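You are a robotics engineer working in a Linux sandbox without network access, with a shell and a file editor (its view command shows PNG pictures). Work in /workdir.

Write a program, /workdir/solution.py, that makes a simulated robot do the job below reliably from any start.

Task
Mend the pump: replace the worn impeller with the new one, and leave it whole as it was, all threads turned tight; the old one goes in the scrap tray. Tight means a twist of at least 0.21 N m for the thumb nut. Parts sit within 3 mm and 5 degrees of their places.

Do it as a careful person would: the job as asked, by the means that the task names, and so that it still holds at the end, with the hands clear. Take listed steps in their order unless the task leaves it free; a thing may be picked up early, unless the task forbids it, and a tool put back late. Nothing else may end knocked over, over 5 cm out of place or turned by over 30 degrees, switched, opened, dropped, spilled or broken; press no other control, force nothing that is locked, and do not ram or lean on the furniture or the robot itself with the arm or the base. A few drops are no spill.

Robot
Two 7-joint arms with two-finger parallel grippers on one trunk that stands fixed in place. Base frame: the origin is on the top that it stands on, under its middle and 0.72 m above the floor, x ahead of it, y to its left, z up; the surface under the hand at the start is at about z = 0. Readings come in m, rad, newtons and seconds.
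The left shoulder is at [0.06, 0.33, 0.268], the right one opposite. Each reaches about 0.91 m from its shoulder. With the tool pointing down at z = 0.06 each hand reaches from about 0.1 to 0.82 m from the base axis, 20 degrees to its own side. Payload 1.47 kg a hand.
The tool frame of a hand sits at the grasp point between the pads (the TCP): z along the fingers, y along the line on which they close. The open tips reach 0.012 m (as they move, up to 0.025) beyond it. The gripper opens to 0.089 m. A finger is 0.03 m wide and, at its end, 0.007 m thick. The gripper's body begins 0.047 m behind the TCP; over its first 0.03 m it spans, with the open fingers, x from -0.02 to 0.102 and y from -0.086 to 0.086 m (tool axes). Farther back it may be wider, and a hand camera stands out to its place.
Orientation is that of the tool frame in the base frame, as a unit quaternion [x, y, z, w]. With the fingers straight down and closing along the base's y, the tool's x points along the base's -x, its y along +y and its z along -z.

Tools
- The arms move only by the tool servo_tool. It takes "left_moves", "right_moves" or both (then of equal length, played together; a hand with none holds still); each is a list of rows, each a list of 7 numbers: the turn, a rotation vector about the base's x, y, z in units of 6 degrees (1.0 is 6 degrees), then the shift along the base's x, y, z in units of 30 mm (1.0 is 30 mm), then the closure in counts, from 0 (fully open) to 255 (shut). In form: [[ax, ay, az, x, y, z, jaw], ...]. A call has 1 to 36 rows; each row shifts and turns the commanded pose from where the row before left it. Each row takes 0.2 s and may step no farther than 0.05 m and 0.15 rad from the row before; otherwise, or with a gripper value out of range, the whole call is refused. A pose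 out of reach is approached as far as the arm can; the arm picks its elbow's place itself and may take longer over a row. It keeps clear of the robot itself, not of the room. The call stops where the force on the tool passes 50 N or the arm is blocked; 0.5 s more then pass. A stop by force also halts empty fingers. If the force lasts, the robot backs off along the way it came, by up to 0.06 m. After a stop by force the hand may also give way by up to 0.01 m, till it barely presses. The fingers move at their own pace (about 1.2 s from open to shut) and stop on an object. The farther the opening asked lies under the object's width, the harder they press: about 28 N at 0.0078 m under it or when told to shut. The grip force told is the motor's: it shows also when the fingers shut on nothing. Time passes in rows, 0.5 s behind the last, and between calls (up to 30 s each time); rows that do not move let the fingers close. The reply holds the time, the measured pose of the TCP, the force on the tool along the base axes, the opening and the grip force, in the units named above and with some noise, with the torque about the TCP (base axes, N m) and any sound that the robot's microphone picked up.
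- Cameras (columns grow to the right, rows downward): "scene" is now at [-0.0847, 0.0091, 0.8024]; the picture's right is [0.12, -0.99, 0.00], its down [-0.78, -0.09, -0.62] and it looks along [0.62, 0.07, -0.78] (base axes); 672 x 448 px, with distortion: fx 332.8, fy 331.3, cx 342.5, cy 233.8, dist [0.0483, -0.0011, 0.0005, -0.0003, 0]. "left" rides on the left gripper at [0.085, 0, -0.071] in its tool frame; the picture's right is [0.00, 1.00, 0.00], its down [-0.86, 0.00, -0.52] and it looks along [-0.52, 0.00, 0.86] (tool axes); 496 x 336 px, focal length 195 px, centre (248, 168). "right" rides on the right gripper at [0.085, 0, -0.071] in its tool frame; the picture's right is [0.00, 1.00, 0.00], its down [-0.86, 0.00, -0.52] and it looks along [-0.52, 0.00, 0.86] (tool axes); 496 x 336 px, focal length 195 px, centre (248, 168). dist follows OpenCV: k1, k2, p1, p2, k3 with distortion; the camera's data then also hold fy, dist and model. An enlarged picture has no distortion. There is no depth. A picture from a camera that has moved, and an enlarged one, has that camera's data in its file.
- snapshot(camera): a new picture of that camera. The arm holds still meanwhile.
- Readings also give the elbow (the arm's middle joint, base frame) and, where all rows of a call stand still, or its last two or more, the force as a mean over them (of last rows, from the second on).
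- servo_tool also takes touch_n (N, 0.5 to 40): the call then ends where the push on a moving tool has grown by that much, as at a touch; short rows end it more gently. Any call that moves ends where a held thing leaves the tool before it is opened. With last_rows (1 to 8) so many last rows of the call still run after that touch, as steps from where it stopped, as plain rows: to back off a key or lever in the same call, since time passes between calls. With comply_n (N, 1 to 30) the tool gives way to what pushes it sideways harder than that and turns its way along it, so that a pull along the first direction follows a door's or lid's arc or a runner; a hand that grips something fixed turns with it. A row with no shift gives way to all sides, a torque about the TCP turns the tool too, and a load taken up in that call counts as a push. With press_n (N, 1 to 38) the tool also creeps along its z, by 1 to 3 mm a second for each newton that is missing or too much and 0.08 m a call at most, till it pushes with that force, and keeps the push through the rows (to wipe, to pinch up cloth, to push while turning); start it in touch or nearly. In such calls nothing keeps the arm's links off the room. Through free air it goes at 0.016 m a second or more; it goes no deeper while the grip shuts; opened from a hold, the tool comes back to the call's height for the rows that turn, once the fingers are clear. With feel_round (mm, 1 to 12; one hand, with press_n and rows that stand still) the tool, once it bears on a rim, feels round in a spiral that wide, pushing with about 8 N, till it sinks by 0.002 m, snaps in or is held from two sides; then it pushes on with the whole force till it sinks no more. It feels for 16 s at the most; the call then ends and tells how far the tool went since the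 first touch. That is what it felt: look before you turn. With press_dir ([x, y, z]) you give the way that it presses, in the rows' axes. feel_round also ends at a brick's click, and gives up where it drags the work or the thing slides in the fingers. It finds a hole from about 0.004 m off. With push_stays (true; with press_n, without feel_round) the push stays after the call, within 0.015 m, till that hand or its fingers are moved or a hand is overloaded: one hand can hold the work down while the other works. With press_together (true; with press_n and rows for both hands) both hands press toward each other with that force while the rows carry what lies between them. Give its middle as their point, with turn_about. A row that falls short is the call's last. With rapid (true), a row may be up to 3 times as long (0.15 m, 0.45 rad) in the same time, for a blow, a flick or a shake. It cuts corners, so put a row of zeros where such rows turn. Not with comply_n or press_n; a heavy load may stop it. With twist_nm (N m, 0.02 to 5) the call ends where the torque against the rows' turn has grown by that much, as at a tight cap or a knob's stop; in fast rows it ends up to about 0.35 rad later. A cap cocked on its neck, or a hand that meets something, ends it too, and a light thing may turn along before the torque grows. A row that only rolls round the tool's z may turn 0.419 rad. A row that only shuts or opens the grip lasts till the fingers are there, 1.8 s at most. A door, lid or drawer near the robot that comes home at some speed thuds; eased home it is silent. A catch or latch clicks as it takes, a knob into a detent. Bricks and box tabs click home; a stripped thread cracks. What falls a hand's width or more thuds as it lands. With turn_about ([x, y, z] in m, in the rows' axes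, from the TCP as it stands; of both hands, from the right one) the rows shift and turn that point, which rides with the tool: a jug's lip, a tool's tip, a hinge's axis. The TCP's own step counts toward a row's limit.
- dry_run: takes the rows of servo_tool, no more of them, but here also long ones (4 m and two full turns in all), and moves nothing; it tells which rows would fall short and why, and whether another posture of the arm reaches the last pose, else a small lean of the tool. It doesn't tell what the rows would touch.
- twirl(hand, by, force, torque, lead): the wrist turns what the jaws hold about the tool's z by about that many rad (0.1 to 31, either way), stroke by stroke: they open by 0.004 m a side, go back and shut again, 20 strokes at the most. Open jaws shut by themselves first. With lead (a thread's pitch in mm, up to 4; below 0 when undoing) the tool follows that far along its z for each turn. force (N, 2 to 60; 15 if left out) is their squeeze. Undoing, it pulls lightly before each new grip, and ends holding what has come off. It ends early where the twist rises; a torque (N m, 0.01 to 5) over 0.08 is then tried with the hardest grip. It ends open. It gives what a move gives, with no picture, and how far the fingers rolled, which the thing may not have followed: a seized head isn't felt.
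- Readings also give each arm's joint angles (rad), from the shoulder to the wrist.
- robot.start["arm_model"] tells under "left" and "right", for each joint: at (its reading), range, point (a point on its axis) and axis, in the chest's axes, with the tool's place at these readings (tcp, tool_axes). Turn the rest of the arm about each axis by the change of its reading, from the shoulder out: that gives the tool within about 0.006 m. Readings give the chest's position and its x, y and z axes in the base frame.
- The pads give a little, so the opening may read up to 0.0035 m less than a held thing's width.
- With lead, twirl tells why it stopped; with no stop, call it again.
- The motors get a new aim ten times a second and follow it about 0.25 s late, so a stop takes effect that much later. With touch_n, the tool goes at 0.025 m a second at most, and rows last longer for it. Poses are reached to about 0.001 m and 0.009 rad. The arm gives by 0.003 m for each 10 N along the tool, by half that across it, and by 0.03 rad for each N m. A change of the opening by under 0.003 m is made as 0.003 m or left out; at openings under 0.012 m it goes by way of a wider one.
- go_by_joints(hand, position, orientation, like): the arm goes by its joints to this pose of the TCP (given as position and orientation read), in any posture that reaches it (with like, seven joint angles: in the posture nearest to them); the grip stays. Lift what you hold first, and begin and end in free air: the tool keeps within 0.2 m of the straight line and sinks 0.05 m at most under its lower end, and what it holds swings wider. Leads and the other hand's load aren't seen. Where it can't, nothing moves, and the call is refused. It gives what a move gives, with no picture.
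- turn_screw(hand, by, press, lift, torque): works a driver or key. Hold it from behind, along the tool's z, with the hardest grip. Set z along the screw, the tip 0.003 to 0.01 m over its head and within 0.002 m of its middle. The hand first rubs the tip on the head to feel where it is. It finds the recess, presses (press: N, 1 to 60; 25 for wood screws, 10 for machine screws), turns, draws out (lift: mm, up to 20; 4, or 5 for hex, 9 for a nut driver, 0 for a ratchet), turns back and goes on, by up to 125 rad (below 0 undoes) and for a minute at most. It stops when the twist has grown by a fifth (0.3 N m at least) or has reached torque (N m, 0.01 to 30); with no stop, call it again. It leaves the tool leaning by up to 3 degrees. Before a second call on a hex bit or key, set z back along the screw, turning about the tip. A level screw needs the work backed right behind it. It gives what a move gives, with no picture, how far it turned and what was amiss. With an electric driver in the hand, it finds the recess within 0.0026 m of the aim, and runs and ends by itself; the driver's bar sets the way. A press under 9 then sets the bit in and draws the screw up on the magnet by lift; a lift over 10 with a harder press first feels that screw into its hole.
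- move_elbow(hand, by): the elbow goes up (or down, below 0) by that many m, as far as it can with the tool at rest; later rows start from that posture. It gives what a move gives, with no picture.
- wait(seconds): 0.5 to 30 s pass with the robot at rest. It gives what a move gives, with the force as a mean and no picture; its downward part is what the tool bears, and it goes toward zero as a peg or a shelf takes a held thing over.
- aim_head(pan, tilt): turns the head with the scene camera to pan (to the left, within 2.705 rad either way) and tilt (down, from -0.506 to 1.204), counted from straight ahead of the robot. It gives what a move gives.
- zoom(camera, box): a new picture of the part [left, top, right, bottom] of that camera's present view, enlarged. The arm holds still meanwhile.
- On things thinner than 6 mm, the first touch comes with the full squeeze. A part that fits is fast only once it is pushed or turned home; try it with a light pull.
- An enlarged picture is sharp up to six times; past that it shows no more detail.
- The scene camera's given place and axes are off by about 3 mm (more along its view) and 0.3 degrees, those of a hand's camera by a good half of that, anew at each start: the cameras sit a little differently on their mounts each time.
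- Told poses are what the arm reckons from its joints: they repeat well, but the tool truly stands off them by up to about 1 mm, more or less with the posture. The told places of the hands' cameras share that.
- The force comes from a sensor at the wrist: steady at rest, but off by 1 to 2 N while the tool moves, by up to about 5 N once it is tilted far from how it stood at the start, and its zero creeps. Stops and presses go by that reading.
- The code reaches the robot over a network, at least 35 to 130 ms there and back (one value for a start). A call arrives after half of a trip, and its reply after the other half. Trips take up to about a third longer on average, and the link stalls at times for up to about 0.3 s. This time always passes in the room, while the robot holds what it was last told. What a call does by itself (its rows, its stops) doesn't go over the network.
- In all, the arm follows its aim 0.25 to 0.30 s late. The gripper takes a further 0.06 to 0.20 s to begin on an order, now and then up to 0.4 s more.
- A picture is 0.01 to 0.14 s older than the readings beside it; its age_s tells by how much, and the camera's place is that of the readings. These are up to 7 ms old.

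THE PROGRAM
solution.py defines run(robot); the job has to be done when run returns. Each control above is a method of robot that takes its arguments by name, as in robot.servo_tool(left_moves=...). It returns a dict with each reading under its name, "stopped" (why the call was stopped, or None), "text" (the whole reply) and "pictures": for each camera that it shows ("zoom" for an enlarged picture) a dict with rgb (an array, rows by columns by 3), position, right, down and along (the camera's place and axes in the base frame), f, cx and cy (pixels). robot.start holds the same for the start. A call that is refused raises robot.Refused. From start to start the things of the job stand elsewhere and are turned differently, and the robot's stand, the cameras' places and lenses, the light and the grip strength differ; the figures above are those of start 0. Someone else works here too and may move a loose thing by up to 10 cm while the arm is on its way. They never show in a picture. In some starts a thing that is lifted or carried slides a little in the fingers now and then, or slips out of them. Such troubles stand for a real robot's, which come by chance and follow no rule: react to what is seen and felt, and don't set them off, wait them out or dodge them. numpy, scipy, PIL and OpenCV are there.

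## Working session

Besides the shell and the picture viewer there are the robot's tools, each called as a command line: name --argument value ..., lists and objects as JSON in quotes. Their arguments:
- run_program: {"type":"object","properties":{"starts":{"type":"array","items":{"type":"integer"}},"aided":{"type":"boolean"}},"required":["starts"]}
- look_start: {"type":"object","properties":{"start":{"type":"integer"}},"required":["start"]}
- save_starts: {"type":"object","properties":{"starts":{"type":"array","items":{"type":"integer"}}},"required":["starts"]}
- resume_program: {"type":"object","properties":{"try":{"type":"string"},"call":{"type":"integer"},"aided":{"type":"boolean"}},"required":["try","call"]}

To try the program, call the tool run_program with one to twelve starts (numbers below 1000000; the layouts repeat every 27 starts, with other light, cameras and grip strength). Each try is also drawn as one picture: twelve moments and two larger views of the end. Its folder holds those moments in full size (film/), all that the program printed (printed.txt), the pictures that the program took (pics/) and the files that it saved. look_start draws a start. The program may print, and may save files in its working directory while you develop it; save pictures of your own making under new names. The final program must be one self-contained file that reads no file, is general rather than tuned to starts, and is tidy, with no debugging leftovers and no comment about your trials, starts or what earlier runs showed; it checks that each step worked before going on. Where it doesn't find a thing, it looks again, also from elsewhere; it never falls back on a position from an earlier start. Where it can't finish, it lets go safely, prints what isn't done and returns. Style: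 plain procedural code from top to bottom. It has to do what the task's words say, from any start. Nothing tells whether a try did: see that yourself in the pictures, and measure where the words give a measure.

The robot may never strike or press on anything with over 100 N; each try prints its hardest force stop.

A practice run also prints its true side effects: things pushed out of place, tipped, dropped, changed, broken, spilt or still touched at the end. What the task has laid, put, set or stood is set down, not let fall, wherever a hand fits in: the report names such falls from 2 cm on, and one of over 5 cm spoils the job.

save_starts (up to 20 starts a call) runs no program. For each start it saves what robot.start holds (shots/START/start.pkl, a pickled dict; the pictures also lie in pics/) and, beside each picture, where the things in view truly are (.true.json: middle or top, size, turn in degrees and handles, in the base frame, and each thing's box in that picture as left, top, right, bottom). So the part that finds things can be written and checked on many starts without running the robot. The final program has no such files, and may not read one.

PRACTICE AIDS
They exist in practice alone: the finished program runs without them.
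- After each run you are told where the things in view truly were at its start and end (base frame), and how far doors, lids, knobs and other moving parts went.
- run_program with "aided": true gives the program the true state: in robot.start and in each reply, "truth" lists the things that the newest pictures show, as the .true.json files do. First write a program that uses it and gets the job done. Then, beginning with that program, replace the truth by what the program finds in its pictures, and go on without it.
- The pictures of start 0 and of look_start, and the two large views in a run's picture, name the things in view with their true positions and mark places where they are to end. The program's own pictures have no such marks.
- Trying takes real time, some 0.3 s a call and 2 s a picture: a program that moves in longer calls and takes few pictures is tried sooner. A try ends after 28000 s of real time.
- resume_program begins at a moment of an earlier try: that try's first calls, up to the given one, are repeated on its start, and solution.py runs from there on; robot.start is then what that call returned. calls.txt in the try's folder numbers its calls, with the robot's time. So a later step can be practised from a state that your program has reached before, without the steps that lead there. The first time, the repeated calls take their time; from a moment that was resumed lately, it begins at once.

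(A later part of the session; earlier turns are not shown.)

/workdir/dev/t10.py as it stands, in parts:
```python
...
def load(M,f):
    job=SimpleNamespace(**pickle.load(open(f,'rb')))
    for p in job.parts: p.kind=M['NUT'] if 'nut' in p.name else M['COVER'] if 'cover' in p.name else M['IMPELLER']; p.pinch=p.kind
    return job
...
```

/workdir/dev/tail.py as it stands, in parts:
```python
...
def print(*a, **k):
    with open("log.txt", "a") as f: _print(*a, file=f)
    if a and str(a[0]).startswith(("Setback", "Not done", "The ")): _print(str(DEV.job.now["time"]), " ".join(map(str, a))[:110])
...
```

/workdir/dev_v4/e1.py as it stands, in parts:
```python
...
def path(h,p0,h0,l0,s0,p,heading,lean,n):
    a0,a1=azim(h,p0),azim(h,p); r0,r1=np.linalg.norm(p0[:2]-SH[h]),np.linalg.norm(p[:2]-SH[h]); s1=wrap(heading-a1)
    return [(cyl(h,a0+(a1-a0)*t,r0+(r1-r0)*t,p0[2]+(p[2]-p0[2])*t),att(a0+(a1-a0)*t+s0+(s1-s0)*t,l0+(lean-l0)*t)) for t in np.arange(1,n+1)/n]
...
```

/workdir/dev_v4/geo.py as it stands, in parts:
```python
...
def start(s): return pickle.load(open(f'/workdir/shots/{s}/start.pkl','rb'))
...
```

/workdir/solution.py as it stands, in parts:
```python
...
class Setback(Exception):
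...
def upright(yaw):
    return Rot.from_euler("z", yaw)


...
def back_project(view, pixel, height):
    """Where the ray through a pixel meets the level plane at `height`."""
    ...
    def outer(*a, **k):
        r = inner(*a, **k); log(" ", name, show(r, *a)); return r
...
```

```bash
cd /workdir; grep -v "   true \|dry:" runs/037_start294/log.txt | sed 's/hardest press of base, trunk or arm so far/HP/' | grep -v "note.*HP: [0-9]* N$" | cut -c1-210 | sed -n '22,400p' | grep -v "elbow\|snapshot\|None$" | head -150
```

```text
[  74.2 #52]   choose_grasp ('thumb nut', ('right', [1.57, 0.0]))
[  78.5 #54]   look thumb nut v008 at [289.2, 303.1, 80.0] moved [0.5, -0.2] share 1.00 err [1.2, 0.1, 0.0] true tilt 0 yaw -135.0
[  98.2 #69]    stop {'touch_n': 8}  [288.6, 302.7, 109.5] [-1.4, 1.3, -0.3] 0.03 0.0273 
[ 110.0 #75]    stop {'touch_n': 8}  [288.7, 303.6, 110.4] [1.0, 0.5, 0.4] 0.03 0.0279 
[ 121.7 #81]    stop {'touch_n': 8}  [288.3, 303.0, 111.2] [-2.7, -0.9, -0.1] -0.02 0.0279 
[ 133.2 #87]    stop {'touch_n': 8}  [288.0, 302.6, 112.0] [-2.7, -1.3, 0.2] 0.03 0.0276 
[ 145.2 #93]    stop {'touch_n': 8}  [287.9, 302.9, 112.5] [-2.5, -1.9, 0.4] -0.01 0.0273 
[ 157.4 #99]    stop {'touch_n': 8}  [288.5, 303.2, 112.8] [-0.4, 1.1, -0.3] 0.03 0.0267 
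[ 176.1 #110]    note {} None [335.4, 238.1, 154.5] [0.0, -0.1, -0.5] 0.0 0.0405 heard: thud
[ 178.2 #112] DROPPED thumb nut row 10/25 at [335.3, 238.1, 154.4] from pump 96 -> ([0.192, 0.206, 0.089], 'tilt', 0, 'from pump', 69)
Setback: the thumb nut slipped out of the fingers
[ 196.1 #126]   lying thumb nut ['v010', 'v011'] cpu 5 ([274.8, 140.0, 15.2], 'tilt 91 share 0.70', 'err [0.7, 0.5, 1.1] true tilt 90 yaw -33.0')
[ 196.1 #127]   choose_righting ('right', 'heading 4.14 leans -0.00 0.00 end 1.57')
[ 208.0 #130]   look thumb nut v012 at [274.6, 140.6, 14.0] moved [-0.2, 0.7] share 0.88 err [0.5, 1.2, 0.0] true tilt 90 yaw -33.0
[ 238.6 #146]    stop {'touch_n': 4}  [284.5, 112.3, 27.2] [0.1, -0.2, 0.3] 0.01 0.0267 
[ 242.1 #148]   let_go ('thumb nut', [295.3, 110.6, 0.2])
[ 260.2 #158]   lying thumb nut ['v014', 'v015'] cpu 5 ([283.9, 113.4, 13.4], 'tilt 90 share 0.70', 'err [0.8, 0.8, -0.5] true tilt 90 yaw -99.0')
[ 266.7 #160]   choose_righting ('right', 'heading -0.17 leans -0.50 1.07 end 0.00')
[ 272.9 #162]   look thumb nut v016 at [284.7, 111.9, 14.0] moved [0.8, -1.4] share 0.92 err [1.6, -0.4, 0.0] true tilt 90 yaw -99.0
[ 300.9 #176]    stop {'touch_n': 4}  [354.2, 165.5, 56.2] [0.9, 0.6, -0.3] -0.06 0.0267 
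Setback: the thumb nut found no firm footing
[ 314.9 #182]    stop {'touch_n': 4}  [263.7, 114.6, 25.4] [-0.2, 1.1, -0.1] -0.15 0.0267 
[ 318.4 #184]   let_go ('thumb nut', [280.3, 110.1, 0.3])
[ 338.2 #196]   lying thumb nut ['v018', 'v019'] cpu 7 ([281.9, 109.2, 0.7], 'tilt 2 share 1.00', 'err [0.7, 0.4, 0.7] true tilt 0 yaw -150.0')
[ 338.2 #197]   choose_grasp ('thumb nut', ('right', [0.79, 0.0]))
[ 350.1 #199]   look thumb nut v020 at [281.4, 109.0, -0.0] moved [-0.2, -0.4] share 1.00 err [0.4, 0.0, -0.0] true tilt 0 yaw -150.0
Setback: the fingers missed the thumb nut
[ 369.6 #210]   choose_grasp ('thumb nut', ('right', [0.79, 0.0]))
[ 372.2 #212]   look thumb nut v021 at [272.4, 124.0, -0.0] moved [-9.0, 14.9] share 0.00 err [-80.6, 41.0, -0.0] true tilt 0 yaw -144.0
[ 386.3 #221]   lying thumb nut ['v023', 'v024'] cpu 7 ([353.8, 83.8, 0.7], 'tilt 2 share 0.94', 'err [1.0, 0.6, 0.7] true tilt 0 yaw -144.0')
[ 386.3 #222]   choose_grasp ('thumb nut', ('right', [1.57, 0.0]))
[ 396.3 #224]   look thumb nut v025 at [353.8, 83.5, 0.0] moved [-0.2, -0.1] share 1.00 err [0.8, 0.5, 0.0] true tilt 0 yaw -144.0
[ 424.7 #239]    stop {'touch_n': 4}  [280.4, 110.4, 26.6] [0.5, 0.5, 0.5] 0.0 0.0276 
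[ 428.0 #241]   let_go ('thumb nut', [280.2, 110.2, -0.4])
[ 428.0 #241] == set_aside thumb nut dry runs 49
[ 428.0 #242]   choose_grasp ('thumb nut', ('right', [1.31, -0.0]))
[ 430.4 #244]   look thumb nut v026 at [193.3, 206.8, 80.0] moved [0.6, -0.2] share 1.00 err [1.3, 0.8, 0.0] true tilt 0 yaw -135.0
[ 451.9 #262]    stop {'touch_n': 8}  [192.0, 206.7, 109.8] [-2.0, 1.2, -0.1] -0.01 0.0276 
[ 463.1 #268]    stop {'touch_n': 8}  [192.3, 207.7, 109.0] [-2.3, -1.5, 0.4] -0.02 0.0276 
[ 474.6 #274]    stop {'touch_n': 8}  [192.3, 206.6, 110.2] [-1.3, -1.1, -0.4] -0.03 0.0273 
[ 486.3 #280]    stop {'touch_n': 8}  [191.8, 206.1, 112.2] [-2.0, 1.2, -1.1] -0.03 0.0273 
[ 497.6 #286]    stop {'touch_n': 8}  [192.0, 205.9, 111.8] [-1.7, -0.8, 0.3] -0.01 0.0273 
[ 508.9 #292]    stop {'touch_n': 8}  [192.1, 206.7, 113.5] [-1.5, -1.3, 0.6] 0.03 0.0276 
[ 530.4 #305] DROPPED thumb nut row 14/15 at [324.9, 110.4, 78.7] from pump 167 -> ([0.326, 0.107, 0.009], 'tilt', 0, 'from pump', 171)
Setback: the thumb nut slipped out of the fingers
[ 555.0 #319]   lying thumb nut ['v028', 'v029'] cpu 8 ([327.4, 107.7, 0.6], 'tilt 1 share 1.00', 'err [1.2, 0.8, 0.6] true tilt 0 yaw -84.0')
[ 564.0 #321]   choose_grasp ('thumb nut', ('right', [3.14, 0.0]))
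[ 567.6 #324]   look thumb nut v030 at [326.6, 108.0, 0.0] moved [-0.6, 0.2] share 1.00 err [0.6, 1.0, 0.0] true tilt 0 yaw -84.0
[ 594.2 #338]    stop {'touch_n': 4}  [325.4, 110.7, 27.1] [0.4, 0.4, 0.2] 0.0 0.0276 
[ 597.7 #340]   let_go ('thumb nut', [325.5, 110.6, 0.2])
[ 597.7 #340] == set_aside pump cover dry runs 63
[ 597.7 #341]   choose_grasp ('pump cover', ('right', [0.79, 0.0]))
[ 602.9 #343]   look pump cover v031 at [241.2, 255.2, 72.0] moved [0.5, 0.0] share 0.88 err [1.2, 0.2, 0.0] true tilt 0 yaw -135.0
[ 629.8 #358]    stop {'touch_n': 4}  [265.4, -113.9, 39.0] [0.2, 0.6, -0.4] 0.02 0.0381 
[ 633.3 #360]   let_go ('pump cover', [265.3, -114.0, -0.0])
[ 633.3 #360] == scrap worn impeller dry runs 66
[ 633.3 #362]   choose_grasp ('worn impeller', ('right', [1.57, 0.52]))
[ 636.7 #364]   look worn impeller v032 at [241.5, 254.4, 52.0] moved [0.7, -0.8] share 0.80 err [1.5, -0.6, 0.0] true tilt 0 yaw -135.0
[ 659.5 #378]    note {} None [477.0, 321.7, 151.2] [0.1, 0.6, -0.2] -0.03 0.0336 heard: thud
[ 661.6 #380] DROPPED worn impeller row 14/16 at [476.9, 321.7, 151.2] from pump 245 -> ([0.491, 0.328, 0.024], 'tilt', 0, 'from pump', 261)
Setback: the worn impeller slipped out of the fingers
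[ 685.4 #391]   spot_part ('worn impeller', 0.98, [492.0, 327.7, 0.0])
[ 687.0 #393]   choose_righting ('left', 'heading 0.26 leans 0.00 0.00 end 0.00')
[ 692.2 #396]   look worn impeller v034 at [491.9, 326.7, 4.0] moved [-0.1, -1.0] share 0.96 err [0.9, -1.3, 0.0] true tilt 0 yaw 179.0
[ 722.1 #411]    stop {'touch_n': 4}  [369.7, 485.6, 48.8] [-0.5, 0.3, 1.0] 0.0 0.0216 
[ 725.6 #413]   let_go ('worn impeller', [369.7, 485.4, 0.3])
[ 731.4 #417]   spot_part ('worn impeller', 1.19, [372.7, 482.4, 0.0])
[ 731.4 #419]   choose_grasp ('worn impeller', ('left', [0.26, 0.0]))
[ 736.4 #422]   look worn impeller v036 at [370.3, 484.8, 0.0] moved [-2.4, 2.4] share 0.93 err [1.3, -0.2, 0.0] true tilt 0 yaw 179.0
[ 759.1 #435]   spot_tray (np.float64(0.83), [485.0, 325.0, 0.0])
[ 765.8 #437]    stop {'touch_n': 4}  [486.0, 325.2, 53.0] [-0.7, 0.3, 0.8] 0.0 0.0216 
[ 769.3 #439]   let_go ('worn impeller', [485.9, 325.2, 4.1])
[ 771.7 #442]   look worn impeller v038 at [486.2, 324.0, 4.0] moved [0.3, -1.1] share 0.96 err [1.2, -1.0, 0.0] true tilt 0 yaw 180.0
[ 771.7 #443]   spot_tray (np.float64(1.08), [480.0, 325.0, 0.0])
[ 771.7 #443] == refit new impeller dry runs 81
[ 773.2 #446]   choose_grasp ('new impeller', ('left', [-0.52, -0.0]))
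[ 775.8 #448]   look new impeller v040 at [262.8, 404.1, 0.0] moved [-0.1, 1.2] share 0.89 err [0.8, 0.1, 0.0] true tilt 0 yaw -11.0
[ 801.6 #464] DROPPED new impeller row 9/11 at [241.6, 254.1, 155.3] from pump 0 -> ([0.232, 0.267, 0.097], 'tilt', 9, 'from pump', 16)
Setback: the new impeller slipped out of the fingers
[ 809.7 #471]   spot_part ('new impeller', 0.57, [-19.5, 311.1, 0.0])
[ 846.1 #491]   lying new impeller ['v044', 'v045'] cpu 9 ([52.5, 290.4, 34.8], 'tilt 105 share 0.39', 'err [-184.1, 4.7, -67.4] true tilt 9 yaw -13.0')
[ 885.5 #502]   lying new impeller ['v048', 'v049'] cpu 41 ([8.5, 265.6, 46.1], 'tilt 67 share 0.51', 'err [-213.1, 13.8, -43.0] true tilt 9 yaw -13.0')
[ 885.5 #502]   lying new impeller ['v052', 'v053'] cpu 8 ([50.9, 267.8, 2.5], 'tilt 77 share 0.00', 'err [-180.4, 20.2, -89.9] true tilt 9 yaw -13.0')
Setback: neither hand can get at the new impeller
[ 945.2 #516]   spot_part ('new impeller', 0.59, [-15.5, 316.6, 0.0])
[1026.0 #553]   lying new impeller ['v057', 'v058'] cpu 7 ([50.1, 291.1, 25.9], 'tilt 103 share 0.34', 'err [-187.0, 5.3, -75.5] true tilt 9 yaw -13.0')
[1060.2 #564]   lying new impeller ['v061', 'v062'] cpu 41 ([15.6, 268.9, 26.7], 'tilt 63 share 0.12', 'err [-206.9, 16.9, -61.1] true tilt 9 yaw -13.0')
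[1060.2 #564]   lying new impeller ['v065', 'v066'] cpu 8 ([21.1, 287.6, 31.6], 'tilt 94 share 0.12', 'err [-197.0, 35.0, -66.8] true tilt 9 yaw -13.0')
[1146.9 #586]   lying new impeller ['v067', 'v068'] cpu 10 ([67.6, 269.2, 7.1], 'tilt 78 share 0.00', 'err [-170.6, 20.7, -85.7] true tilt 9 yaw -13.0')
[1199.4 #606]   lying new impeller ['v069', 'v070'] cpu 11 ([47.5, 266.5, 44.0], 'tilt 90 share 0.19', 'err [-176.8, 18.0, -52.9] true tilt 9 yaw -13.0')
[1199.4 #606]   lying new impeller ['v071', 'v072'] cpu 40 ([81.9, 288.5, 43.6], 'tilt 89 share 0.33', 'err [-159.3, 39.3, -53.1] true tilt 9 yaw -13.0')
[1273.1 #622]   lying new impeller ['v073', 'v074'] cpu 12 ([42.7, 289.9, 36.7], 'tilt 98 share 0.28', 'err [-197.1, 4.7, -63.2] true tilt 9 yaw -13.0')
[1273.1 #622]   lying new impeller ['v075', 'v076'] cpu 49 ([94.7, 295.0, 52.6], 'tilt 88 share 0.14', 'err [-153.0, 40.5, -43.8] true tilt 9 yaw -13.0')
[1273.1 #622]   lying new impeller ['v077', 'v078'] cpu 45 ([22.0, 283.6, -0.5], 'tilt 61 share 0.00', 'err [-200.3, 31.3, -87.9] true tilt 9 yaw -13.0')
[1342.0 #646]   lying new impeller ['v079', 'v080'] cpu 2 ([256.5, -118.6, 40.8], 'tilt 146 share 0.12', 'err [13.4, -384.6, -72.8] true tilt 9 yaw -13.0')
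[1353.1 #650]   lying new impeller ['v081', 'v082'] cpu 5 ([301.2, -20.8, 30.5], 'tilt 67 share 0.43', 'err [86.7, -293.7, -58.7] true tilt 9 yaw -13.0')
[1353.1 #650]   lying new impeller ['v083', 'v084'] cpu 2 ([247.5, -118.8, 36.7], 'tilt 105 share 0.19', 'err [33.3, -393.4, -65.3] true tilt 9 yaw -13.0')
[1364.1 #653]   lying new impeller ['v085', 'v086'] cpu 2 ([262.7, -99.5, 53.9], 'tilt 148 share 0.16', 'err [29.4, -356.1, -60.1] true tilt 9 yaw -13.0')
[1364.1 #653]   lying new impeller ['v087', 'v088'] cpu 2 ([258.7, -107.3, 37.5], 'tilt 149 share 0.14', 'err [23.4, -364.5, -76.7] true tilt 9 yaw -13.0')
[1364.1 #653]   lying new impeller ['v089', 'v090'] cpu 2 ([258.5, -101.9, 45.4], 'tilt 146 share 0.10', 'err [28.9, -358.0, -68.2] true tilt 9 yaw -13.0')
[1376.3 #658]   spot_part ('new impeller', 0.6, [-12.5, 337.6, 0.0])
[1391.0 #664]   spot_part ('new impeller', 0.58, [2.5, 319.6, 0.0])
[1408.6 #673]   lying new impeller ['v093', 'v094'] cpu 4 ([-235.7, 153.2, 12.0], 'tilt 120 share 0.00', 'err [-465.0, -130.9, -95.0] true tilt 9 yaw -13.0')
[1448.4 #690]    note {} None [146.1, 169.0, 411.8] [0.7, 0.7, -0.3] -0.04 0.0888 right hand out of reach, approached as far as the arm can: row 3 (row 3: the arm would meet the other arm; short by 0.029 m and 
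Setback: the right hand fell short
[1473.5 #704]   spot_part ('new impeller', 0.54, [-15.5, 313.6, 0.0])
[1523.9 #726]   lying new impeller ['v106', 'v107'] cpu 10 ([50.4, 268.0, 2.9], 'tilt 75 share 0.00', 'err [-181.0, 20.3, -89.1] true tilt 9 yaw -13.0')
[1574.5 #746]   lying new impeller ['v108', 'v109'] cpu 11 ([83.2, 272.5, 8.0], 'tilt 68 share 0.00', 'err [-157.4, 21.9, -81.5] true tilt 9 yaw -13.0')
[1574.5 #746]   lying new impeller ['v110', 'v111'] cpu 41 ([80.1, 287.6, 45.0], 'tilt 89 share 0.22', 'err [-160.8, 38.5, -51.4] true tilt 9 yaw -13.0')
[1646.9 #762]   lying new impeller ['v112', 'v113'] cpu 9 ([43.2, 290.3, 38.1], 'tilt 94 share 0.17', 'err [-196.7, 4.9, -60.3] true tilt 9 yaw -13.0')
[1646.9 #762]   lying new impeller ['v114', 'v115'] cpu 49 ([40.0, 259.0, 24.7], 'tilt 65 share 0.14', 'err [-184.0, 8.3, -63.9] true tilt 9 yaw -13.0')
[1646.9 #762]   lying new impeller ['v116', 'v117'] cpu 50 ([25.4, 273.1, 11.5], 'tilt 61 share 0.00', 'err [-197.1, 20.8, -75.8] true tilt 9 yaw -13.0')
[1689.3 #769]   lying new impeller ['v118', 'v119'] cpu 5 ([234.8, 264.0, 79.4], 'tilt 6 share 0.59', 'err [1.8, -1.4, 2.3] true tilt 9 yaw -13.0')
[1700.2 #773]   lying new impeller ['v120', 'v121'] cpu 6 ([234.9, 263.7, 83.5], 'tilt 173 share 0.65', 'err [4.3, -5.2, -33.3] true tilt 9 yaw -13.0')
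[1700.2 #774]   choose_righting ('left', 'heading -0.93 leans -0.50 1.30 end 0.00')
[1709.3 #776]   look new impeller v122 at [235.3, 263.5, 83.5] moved [0.4, -0.2] share 0.75 err [4.8, -5.4, -33.3] true tilt 9 yaw -13.0
[1722.8 #785]    note {} None [242.2, 258.6, 95.3] [3.1, 3.4, 10.3] 0.01 0.0705 
[1743.8 #794]    stop {'touch_n': 4}  [242.1, 61.5, 41.9] [-1.2, 0.3, 1.2] -0.17 0.0705 
[1746.2 #795]    stop {'touch_n': 20}  [232.8, 46.6, 38.7] [-1.0, 0.8, 2.4] -0.12 0.0699 
[1749.7 #797]   let_go ('new impeller', [223.6, 30.1, 4.6])
[1760.1 #802]   spot_part ('new impeller', 0.7, [238.0, 59.0, 0.0])
[1772.2 #810]   lying new impeller ['v124', 'v125'] cpu 7 ([243.7, 64.2, 34.1], 'tilt 133 share 0.81', 'err [1.3, 0.1, 0.4] true tilt 131 yaw -175.0')
[1772.2 #811]   choose_righting ('left', 'heading -2.03 leans -0.50 0.61 end 0.00')
[1786.3 #814]   look new impeller v126 at [242.8, 63.4, 34.1] moved [-0.9, -0.8] share 0.71 err [0.5, -0.8, 0.4] true tilt 131 yaw -175.0
[1816.8 #829]    stop {'touch_n': 4}  [222.9, 37.5, 43.2] [-0.6, 0.7, 0.8] 0.09 0.0699 
[1820.6 #830]    note {'touch_n': 20} None [237.5, 48.8, 25.5] [1.2, 0.6, 8.2] 0.04 0.0699 
[1824.6 #832]   let_go ('new impeller', [264.8, 75.9, 0.4])
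[1829.0 #836]   spot_part ('new impeller', 1.17, [238.0, 47.0, 0.0])
[1854.2 #852]   choose_grasp ('new impeller', ('right', [2.09, -0.0]))
[1865.3 #856]   look new impeller v128 at [236.9, 48.2, 0.0] moved [-1.1, 1.2] share 0.94 err [0.9, 0.2, 0.0] true tilt 0 yaw 90.0
[1889.5 #871]   held new impeller v129 slid [0.9, -0.9, -0.0] [0. 0.] share 0.91 err [-0.2, 1.5, 0.5] true tilt 0 yaw 90.0
[1897.2 #875]    stop {'touch_n': 4}  [240.2, 255.0, 100.4] [0.9, 0.8, 0.2] -0.05 0.0219 
[1897.2 #875]   push_on ('new impeller', 'off seat', [-0.8, 0.3, -0.4], [0.9, 0.8, 0.2])
[1900.7 #877]   let_go ('new impeller', [240.0, 255.5, 51.6])
[1905.0 #881]   seated? v130 [241.4, 255.4, 53.0] share 0.92
[1905.0 #881] == refit pump cover dry runs 175
[1913.8 #889]   choose_grasp ('pump cover', ('right', [0.79, 0.0]))
[1918.3 #891]   look pump cover v131 at [265.8, -114.0, 0.0] moved [0.4, 0.0] share 0.98 err [0.8, 1.0, 0.0] true tilt 0 yaw -135.0
[1941.4 #903]   held pump cover v132 slid [-0.2, -0.2, -0.0] [ 0.  -0.1] share 0.87 err [1.3, 1.1, -0.1] true tilt 0 yaw -135.0
[1947.5 #906]    stop {'touch_n': 4}  [241.3, 256.3, 111.5] [0.9, 0.1, 0.4] -0.07 0.0381 
[1947.5 #906]   push_on ('pump cover', 'off seat', [0.3, 1.0, 0.1], [0.9, 0.1, 0.4])
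[1951.0 #908]   let_go ('pump cover', [241.1, 256.2, 72.1])
[1953.7 #911]   seated? v133 [241.4, 255.7, 72.0] share 0.86
[1953.7 #911] == refit thumb nut dry runs 181
[1953.7 #913]   choose_grasp ('thumb nut', ('right', [3.14, 0.0]))
[1960.0 #916]   look thumb nut v134 at [280.2, 110.9, 0.0] moved [-0.0, 0.6] share 1.00 err [0.2, 0.9, 0.0] true tilt 0 yaw 171.0
[1984.2 #931]    note {} None [284.4, 207.3, 154.7] [1.0, 0.5, 0.4] -0.04 0.0405 heard: thud
[1986.3 #933] DROPPED thumb nut row 5/12 at [284.4, 207.2, 154.6] from pump 65 -> ([0.375, 0.19, 0.009], 'tilt', 180, 'from pump', 149)
Setback: the thumb nut slipped out of the fingers
[2007.0 #946]   lying thumb nut ['v136', 'v137'] cpu 6 ([375.7, 190.8, 18.6], 'tilt 180 share 1.00', 'err [0.7, 0.8, 0.6] true tilt 180 yaw 111.0')
```

```bash
cd /workdir; sed 's/hardest press of base, trunk or arm so far/HP/' runs/037_start294/log.txt | sed -n '/^\[2007/,/2047/p' | grep -v "   true " | cut -c1-300; grep -n "leant\|HP\|hardest" runs/037_start294/log.txt | head -5 | cut -c1-250; grep -c "leant" runs/037_*/log.txt; python3 - <<'E'
import glob,pickle
last=None
for f in sorted(glob.glob('/workdir/runs/037_start294/v*.pkl')):
    raw,im,now,hand,fit=pickle.load(open(f,'rb'))
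    for x in now.get('truth',[]):
        if x['name']=='leaflet' and x['centre']!=last: last=x['centre']; print(f[-16:],now['time'],last)
E
```

```text
[2007.0 #946]   lying thumb nut ['v136', 'v137'] cpu 6 ([375.7, 190.8, 18.6], 'tilt 180 share 1.00', 'err [0.7, 0.8, 0.6] true tilt 180 yaw 111.0')
[2014.1 #948]   choose_righting ('right', 'heading 7.07 leans 1.07 -0.50 end 1.57')
[2020.5 #951]   look thumb nut v138 at [374.8, 189.4, 18.0] moved [-0.9, -1.4] share 0.98 err [-0.2, -0.6, -0.0] true tilt 180 yaw 111.0
[2023.2 #953]    note {'touch_n': 6} None [364.9, 180.4, 96.6] [0.3, 0.7, 0.2] -0.08 0.0399 right hand out of reach, approached as far as the arm can: row 1 (row 1: the arm would meet the robot's body; short by 0.004 m and 0.0 rad)
Setback: the right hand fell short
[2029.4 #957]    elbow right [-58.1, -127.0, 451.3] -> [-33.0, -135.0, 472.0] 1.2s None
      dry: : row 3, 4 (row 3: the arm is stretched; short by 0.064 m and 0.908 rad; another posture of the arm reaches th
      dry: : row 2, 3, 4, 5 (row 2: joint 5, 7 at its end (1 is at the shoulder); short by 0.024 m and 0.454 rad; another
      dry: : row 2, 3 (row 2: joint 5 at its end (1 is at the shoulder); short by 0.003 m and 0.471 rad; another posture 
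      dry: : row 3, 4, 5, 6 (row 3: joint 6, 7 at its end (1 is at the shoulder); short by 0.025 m and 0.489 rad; another
      dry: : row 2 (row 2: joint 6 at its end (1 is at the shoulder); short by 0.071 m and 0.244 rad; another posture of 
      dry: : row 2 (row 2: joint 5, 6 at its end (1 is at the shoulder); short by 0.028 m and 0.087 rad; another posture 
      dry: : row 2 (row 2: joint 5, 6 at its end (1 is at the shoulder); short by 0.04 m and 0.122 rad; another posture o
      dry: : row 3 (row 3: joint 5, 6 at its end (1 is at the shoulder); short by 0.048 m and 0.14 rad; another posture o
      dry: : row 2 (row 2: the arm is stretched; short by 0.116 m and 0.419 rad; no clear posture reaches the last pose f
      dry: : row 2 (row 2: joint 5, 6 at its end (1 is at the shoulder); short by 0.042 m and 0.122 rad; another posture 
Setback: the right hand finds no way up
      dry: : row 3, 4 (row 3: the arm is stretched; short by 0.062 m and 0.873 rad; another posture of the arm reaches th
      dry: : row 2, 3, 4, 5 (row 2: joint 5, 7 at its end (1 is at the shoulder); short by 0.024 m and 0.454 rad; another
      dry: : row 2, 3 (row 2: the arm is stretched; short by 0.004 m and 0.471 rad; another posture of the arm reaches th
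      dry: : row 3, 4, 5, 6 (row 3: joint 6, 7 at its end (1 is at the shoulder); short by 0.025 m and 0.489 rad; another
      dry: : row 2 (row 2: joint 6 at its end (1 is at the shoulder); short by 0.07 m and 0.262 rad; another posture of t
      dry: : row 2 (row 2: joint 5, 6 at its end (1 is at the shoulder); short by 0.028 m and 0.087 rad; another posture 
      dry: : row 2 (row 2: joint 5, 6 at its end (1 is at the shoulder); short by 0.04 m and 0.122 rad; another posture o
      dry: : row 3 (row 3: joint 5, 6 at its end (1 is at the shoulder); short by 0.048 m and 0.14 rad; another posture o
      dry: : row 2 (row 2: the arm is stretched; short by 0.115 m and 0.419 rad; no clear posture reaches the last pose f
      dry: : row 2 (row 2: joint 5, 6 at its end (1 is at the shoulder); short by 0.042 m and 0.122 rad; another posture 
Setback: the right hand finds no way up
      dry: : row 3, 4 (row 3: the arm is stretched; short by 0.061 m and 0.873 rad; another posture of the arm reaches th
      dry: : row 2, 3, 4, 5 (row 2: joint 5, 7 at its end (1 is at the shoulder); short by 0.024 m and 0.454 rad; another
      dry: : row 2, 3 (row 2: joint 5 at its end (1 is at the shoulder); short by 0.003 m and 0.471 rad; another posture 
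      dry: : row 3, 4, 5, 6 (row 3: joint 6, 7 at its end (1 is at the shoulder); short by 0.023 m and 0.489 rad; another
      dry: : row 2 (row 2: joint 6 at its end (1 is at the shoulder); short by 0.07 m and 0.262 rad; another posture of t
      dry: : row 2 (row 2: joint 5, 6 at its end (1 is at the shoulder); short by 0.028 m and 0.087 rad; another posture 
      dry: : row 2 (row 2: joint 5, 6 at its end (1 is at the shoulder); short by 0.04 m and 0.122 rad; another posture o
      dry: : row 3 (row 3: joint 5, 6 at its end (1 is at the shoulder); short by 0.048 m and 0.14 rad; another posture o
      dry: : row 2 (row 2: the arm is stretched; short by 0.114 m and 0.419 rad; no clear posture reaches the last pose f
      dry: : row 2 (row 2: joint 5, 6 at its end (1 is at the shoulder); short by 0.041 m and 0.122 rad; another posture 
Setback: the right hand finds no way up
runs/037_start270/log.txt:0
runs/037_start272/log.txt:0
runs/037_start274/log.txt:0
runs/037_start277/log.txt:0
runs/037_start281/log.txt:0
runs/037_start283/log.txt:0
runs/037_start284/log.txt:0
runs/037_start290/log.txt:0
runs/037_start294/log.txt:0
runs/037_start296/log.txt:0
4/v002_stand.pkl 36.8 [0.505, 0.085, 0.133]
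4/v017_right.pkl 329.3 [0.525, 0.069, 0.133]
```

```bash
cd /workdir; python3 - <<'E'
import cv2,numpy as np,glob
fs=['runs/037_start294/v032_stand.jpg','runs/037_start272/v013_lying.jpg','runs/037_start272/v014_lying.jpg','runs/037_start294/v118_lying.jpg','runs/037_start294/v120_lying.jpg','runs/037_start294/v121_lying.jpg']
ims=[cv2.resize(cv2.imread(f),(600,406)) for f in fs]
cv2.imwrite('dev/v.png',np.vstack([np.hstack(ims[:3]),np.hstack(ims[3:])]))
E
```

```text
(no output)
```

View /workdir/dev/v.png

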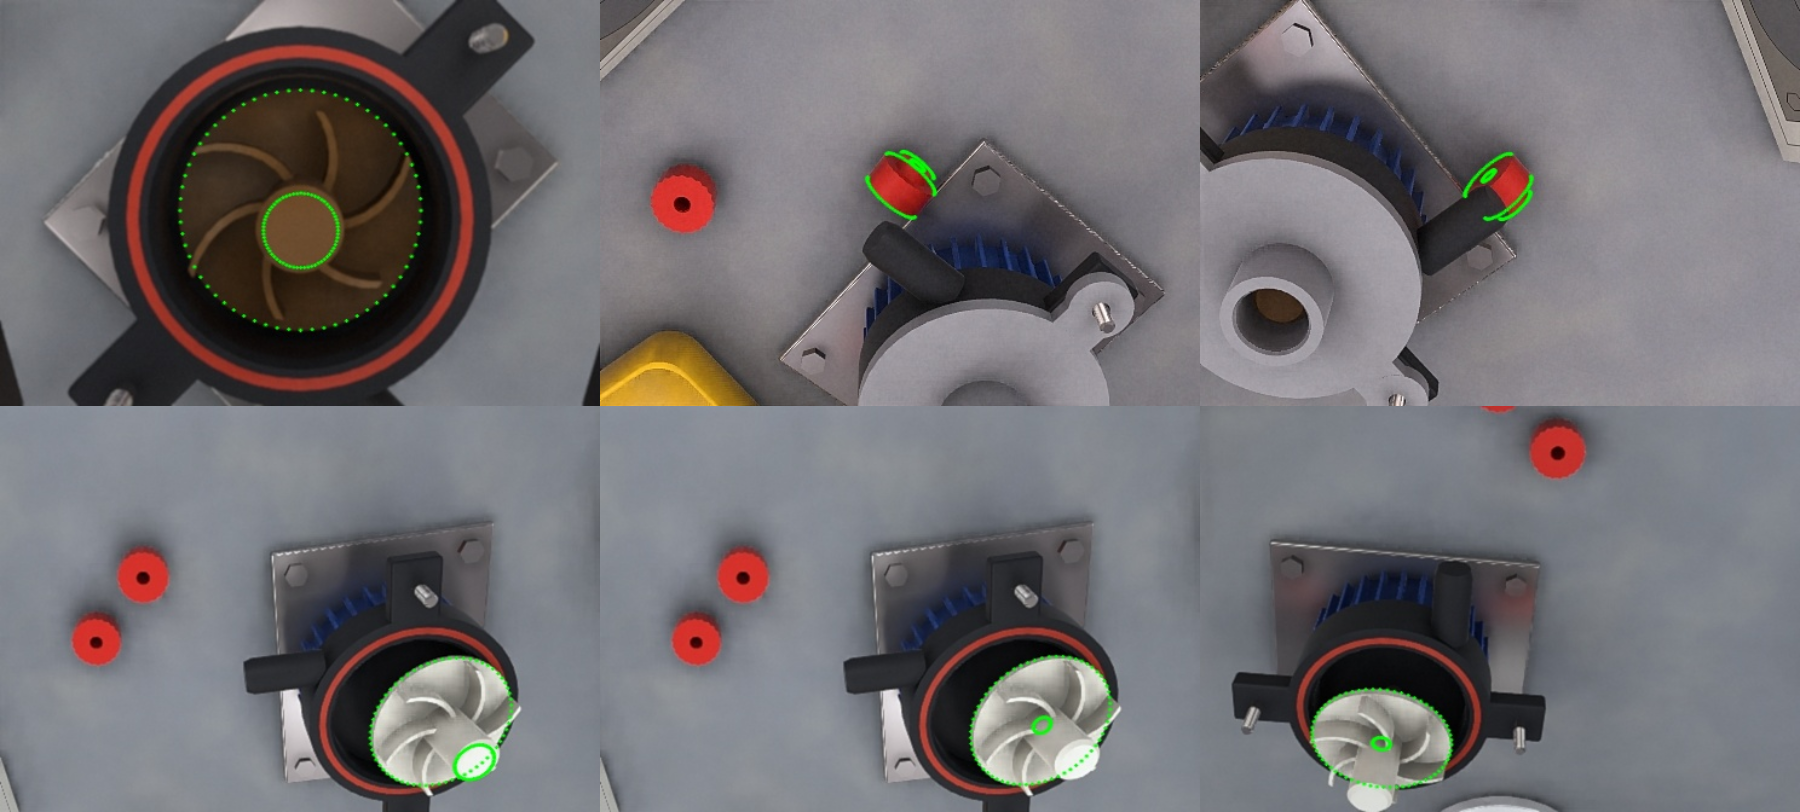

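```bash
cd /workdir; grep -B1 "slipped out" runs/0{22,29,31,33,36}_*/log.txt | grep "left the tool\|note" | sed 's/the commanded pose is now the measured one//; s/log.txt-//; s/the held thing left the tool;//' | cut -c6-170; grep -h "slipped out" runs/0{22,29,31,33,36}_*/log.txt | sort | uniq -c; python3 - <<'E'
import sys,pickle,numpy as np,cv2
sys.path.insert(0,'/workdir'); sys.dont_write_bytecode=True
src=open('/workdir/solution.py').read().split('# ======== development')[0]
exec(src)
def V(f):
    raw,im,now,hand,fit=pickle.load(open(f,'rb')); return SimpleNamespace(**raw),now
def ray(v,px):
    p=back_project(v,np.array(px)*np.array(v.size)/[600,406],0); return v.at,(p-v.at)/np.linalg.norm(p-v.at)
def tri(rs):
    A=sum(np.eye(3)-np.outer(d,d) for o,d in rs); b=sum((np.eye(3)-np.outer(d,d))@o for o,d in rs); return np.linalg.solve(A,b)
a,_=V('runs/037_start294/v120_lying.pkl'); b,now=V('runs/037_start294/v121_lying.pkl')
p=tri([ray(a,(246,270)),ray(b,(254,162))]); print(p, upright(np.radians(-135)).inv().apply(p-[.24,.255,0]))
a,_=V('runs/037_start272/v013_lying.pkl'); b,now=V('runs/037_start272/v014_lying.pkl')
p=tri([ray(a,(279,235)),ray(b,(296,203))]); print(p, upright(np.radians(-90)).inv().apply(p-[.24,.05,0]))
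raw,im,now,hand,fit=pickle.load(open('runs/037_start294/v138_stand.pkl','rb')); print(now['right_joint angles'],now['right_elbow'])
E
python3 -c "
import pickle;s=pickle.load(open('/workdir/shots/24/start.pkl','rb'));print([j['range'] for j in s['arm_model']['right']['joints']] if 'joints' in s['arm_model']['right'] else s['arm_model']['right'])"
```

```text
022_start111/[ 370.1 #221]    stop {} stopped in row 6 (left hand):   [400.1, 46.8, 157.7] [-0.3, 0.1, 0.1] -0.03 0.0 
022_start118/[ 346.0 #193]    stop {'touch_n': 36} stopped in row 9 (left hand):   [539.1, 72.8, 135.3] [-0.1, 0.6, -1.4] -0.02 0.0 
022_start123/[ 363.1 #194]    stop {} stopped in row 5 (right hand):   [378.2, -241.3, 166.4] [0.1, -0.2, 0.2] 0.02 0.0 
022_start126/[ 337.5 #193]    stop {'touch_n': 36} stopped in row 9 (left hand):   [439.5, 68.1, 135.3] [1.3, 0.3, -1.1] -0.1 0.0 
029_start140/[ 319.4 #201]    stop {} stopped in row 5 (right hand):   [411.7, -200.3, 166.3] [-0.5, -0.3, 0.4] 0.01 0.0 
029_start151/[ 358.5 #204]    stop {} stopped in row 5 (right hand):   [395.2, 43.5, 166.2] [0.3, 0.4, 0.6] 0.0 0.0 
031_start149/[ 349.6 #199]    stop {} stopped in row 6 (left hand):   [346.2, -209.8, 156.8] [-0.4, -0.4, 0.0] 0.01 0.0 
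031_start160/[ 172.7 #103]    stop {} stopped in row 29 (left hand):   [373.0, 61.2, 153.6] [0.0, -0.1, -0.2] -0.02 0.0 heard: thud
031_start160/[ 826.9 #481]    stop {} stopped in row 11 (left hand):   [592.4, 108.2, 154.1] [0.2, 0.2, 0.2] -0.01 0.0 heard: thud
031_start160/[ 947.9 #549]    stop {} stopped in row 10 (left hand):   [432.4, 10.2, 171.3] [-0.2, 0.4, 0.1] -0.01 0.0 heard: thud
031_start186/[ 387.9 #233]    stop {} stopped in row 16 (right hand):   [235.0, 216.5, 165.6] [0.0, 0.1, -0.3] 0.02 0.0 
033_start169/[ 470.1 #280]    stop {'touch_n': 15} stopped in row 8 (right hand):   [195.1, 307.0, 87.2] [0.3, -0.6, 0.5] -0.03 0.0 
036_start221/[ 311.1 #190]    stop {} stopped in row 8 (right hand):   [438.9, -58.4, 157.6] [0.0, -0.2, 0.2] 0.0 0.0081 
036_start230/[ 446.1 #263]    stop {'touch_n': 15} stopped in row 20 (right hand):   [495.6, -265.5, 128.2] [0.6, -0.3, 0.1] -0.01 0.0 
036_start240/[ 518.0 #287]    stop {} stopped in row 7 (right hand):   [215.1, 159.8, 155.7] [-0.5, 0.0, -0.8] -0.01 0.0 
036_start240/[ 827.5 #475]    stop {'touch_n': 15} stopped in row 17 (right hand):   [190.8, 65.2, 106.8] [-0.3, 0.5, -1.5] 0.02 0.0 
      4 Setback: the new impeller slipped out of the fingers
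      6 Setback: the pump cover slipped out of the fingers
      5 Setback: the thumb nut slipped out of the fingers
      5 Setback: the worn impeller slipped out of the fingers
[0.28007361 0.17568224 0.06169596] [0.02774981 0.08442245 0.06169596]
[0.32222693 0.01996462 0.0576447 ] [0.03003538 0.08222693 0.0576447 ]
[2.232, 0.918, -1.122, 2.086, 3.049, 0.312, -2.124] [-0.0539, -0.1061, 0.4282]
{'at': [0.75084, 0.06754, 0.10472, 1.68372, -0.00628, 1.39068, -2.28586], 'range': [[-3.05433, 3.05433], [-2.02458, 2.05949], [-3.05433, 3.05433], [-0.05236, 3.15905], [-3.05433, 3.05433], [-1.65806, 3.10669], [-3.05433, 3.05433]], 'point': [[0.06, -0.33, 0.0], [0.06, -0.33, 0.0], [0.0745, -0.3165, 0.2924], [0.1088, -0.2769, 0.2888], [0.339, -0.0122, 0.3037], [0.339, -0.0122, 0.3037], [0.3888, 0.0453, 0.2067]], 'axis': [[0.0, 0.0, 1.0], [-0.6822, 0.7312, 0.0], [0.0494, 0.0461, 0.9977], [-0.7548, 0.656, 0.0071], [0.6444, 0.7434, -0.1791], [-0.7555, 0.6551, 0.0009], [-0.0007, 0.0006, -1.0]], 'slides': [False, False, False, False, False, False, False], 'tcp': [0.3887, 0.0454, 0.0569], 'tool_axes': [[-1.0, -0.0007, 0.0007], [-0.0007, 1.0, 0.0006], [-0.0007, 0.0006, -1.0]]}
```

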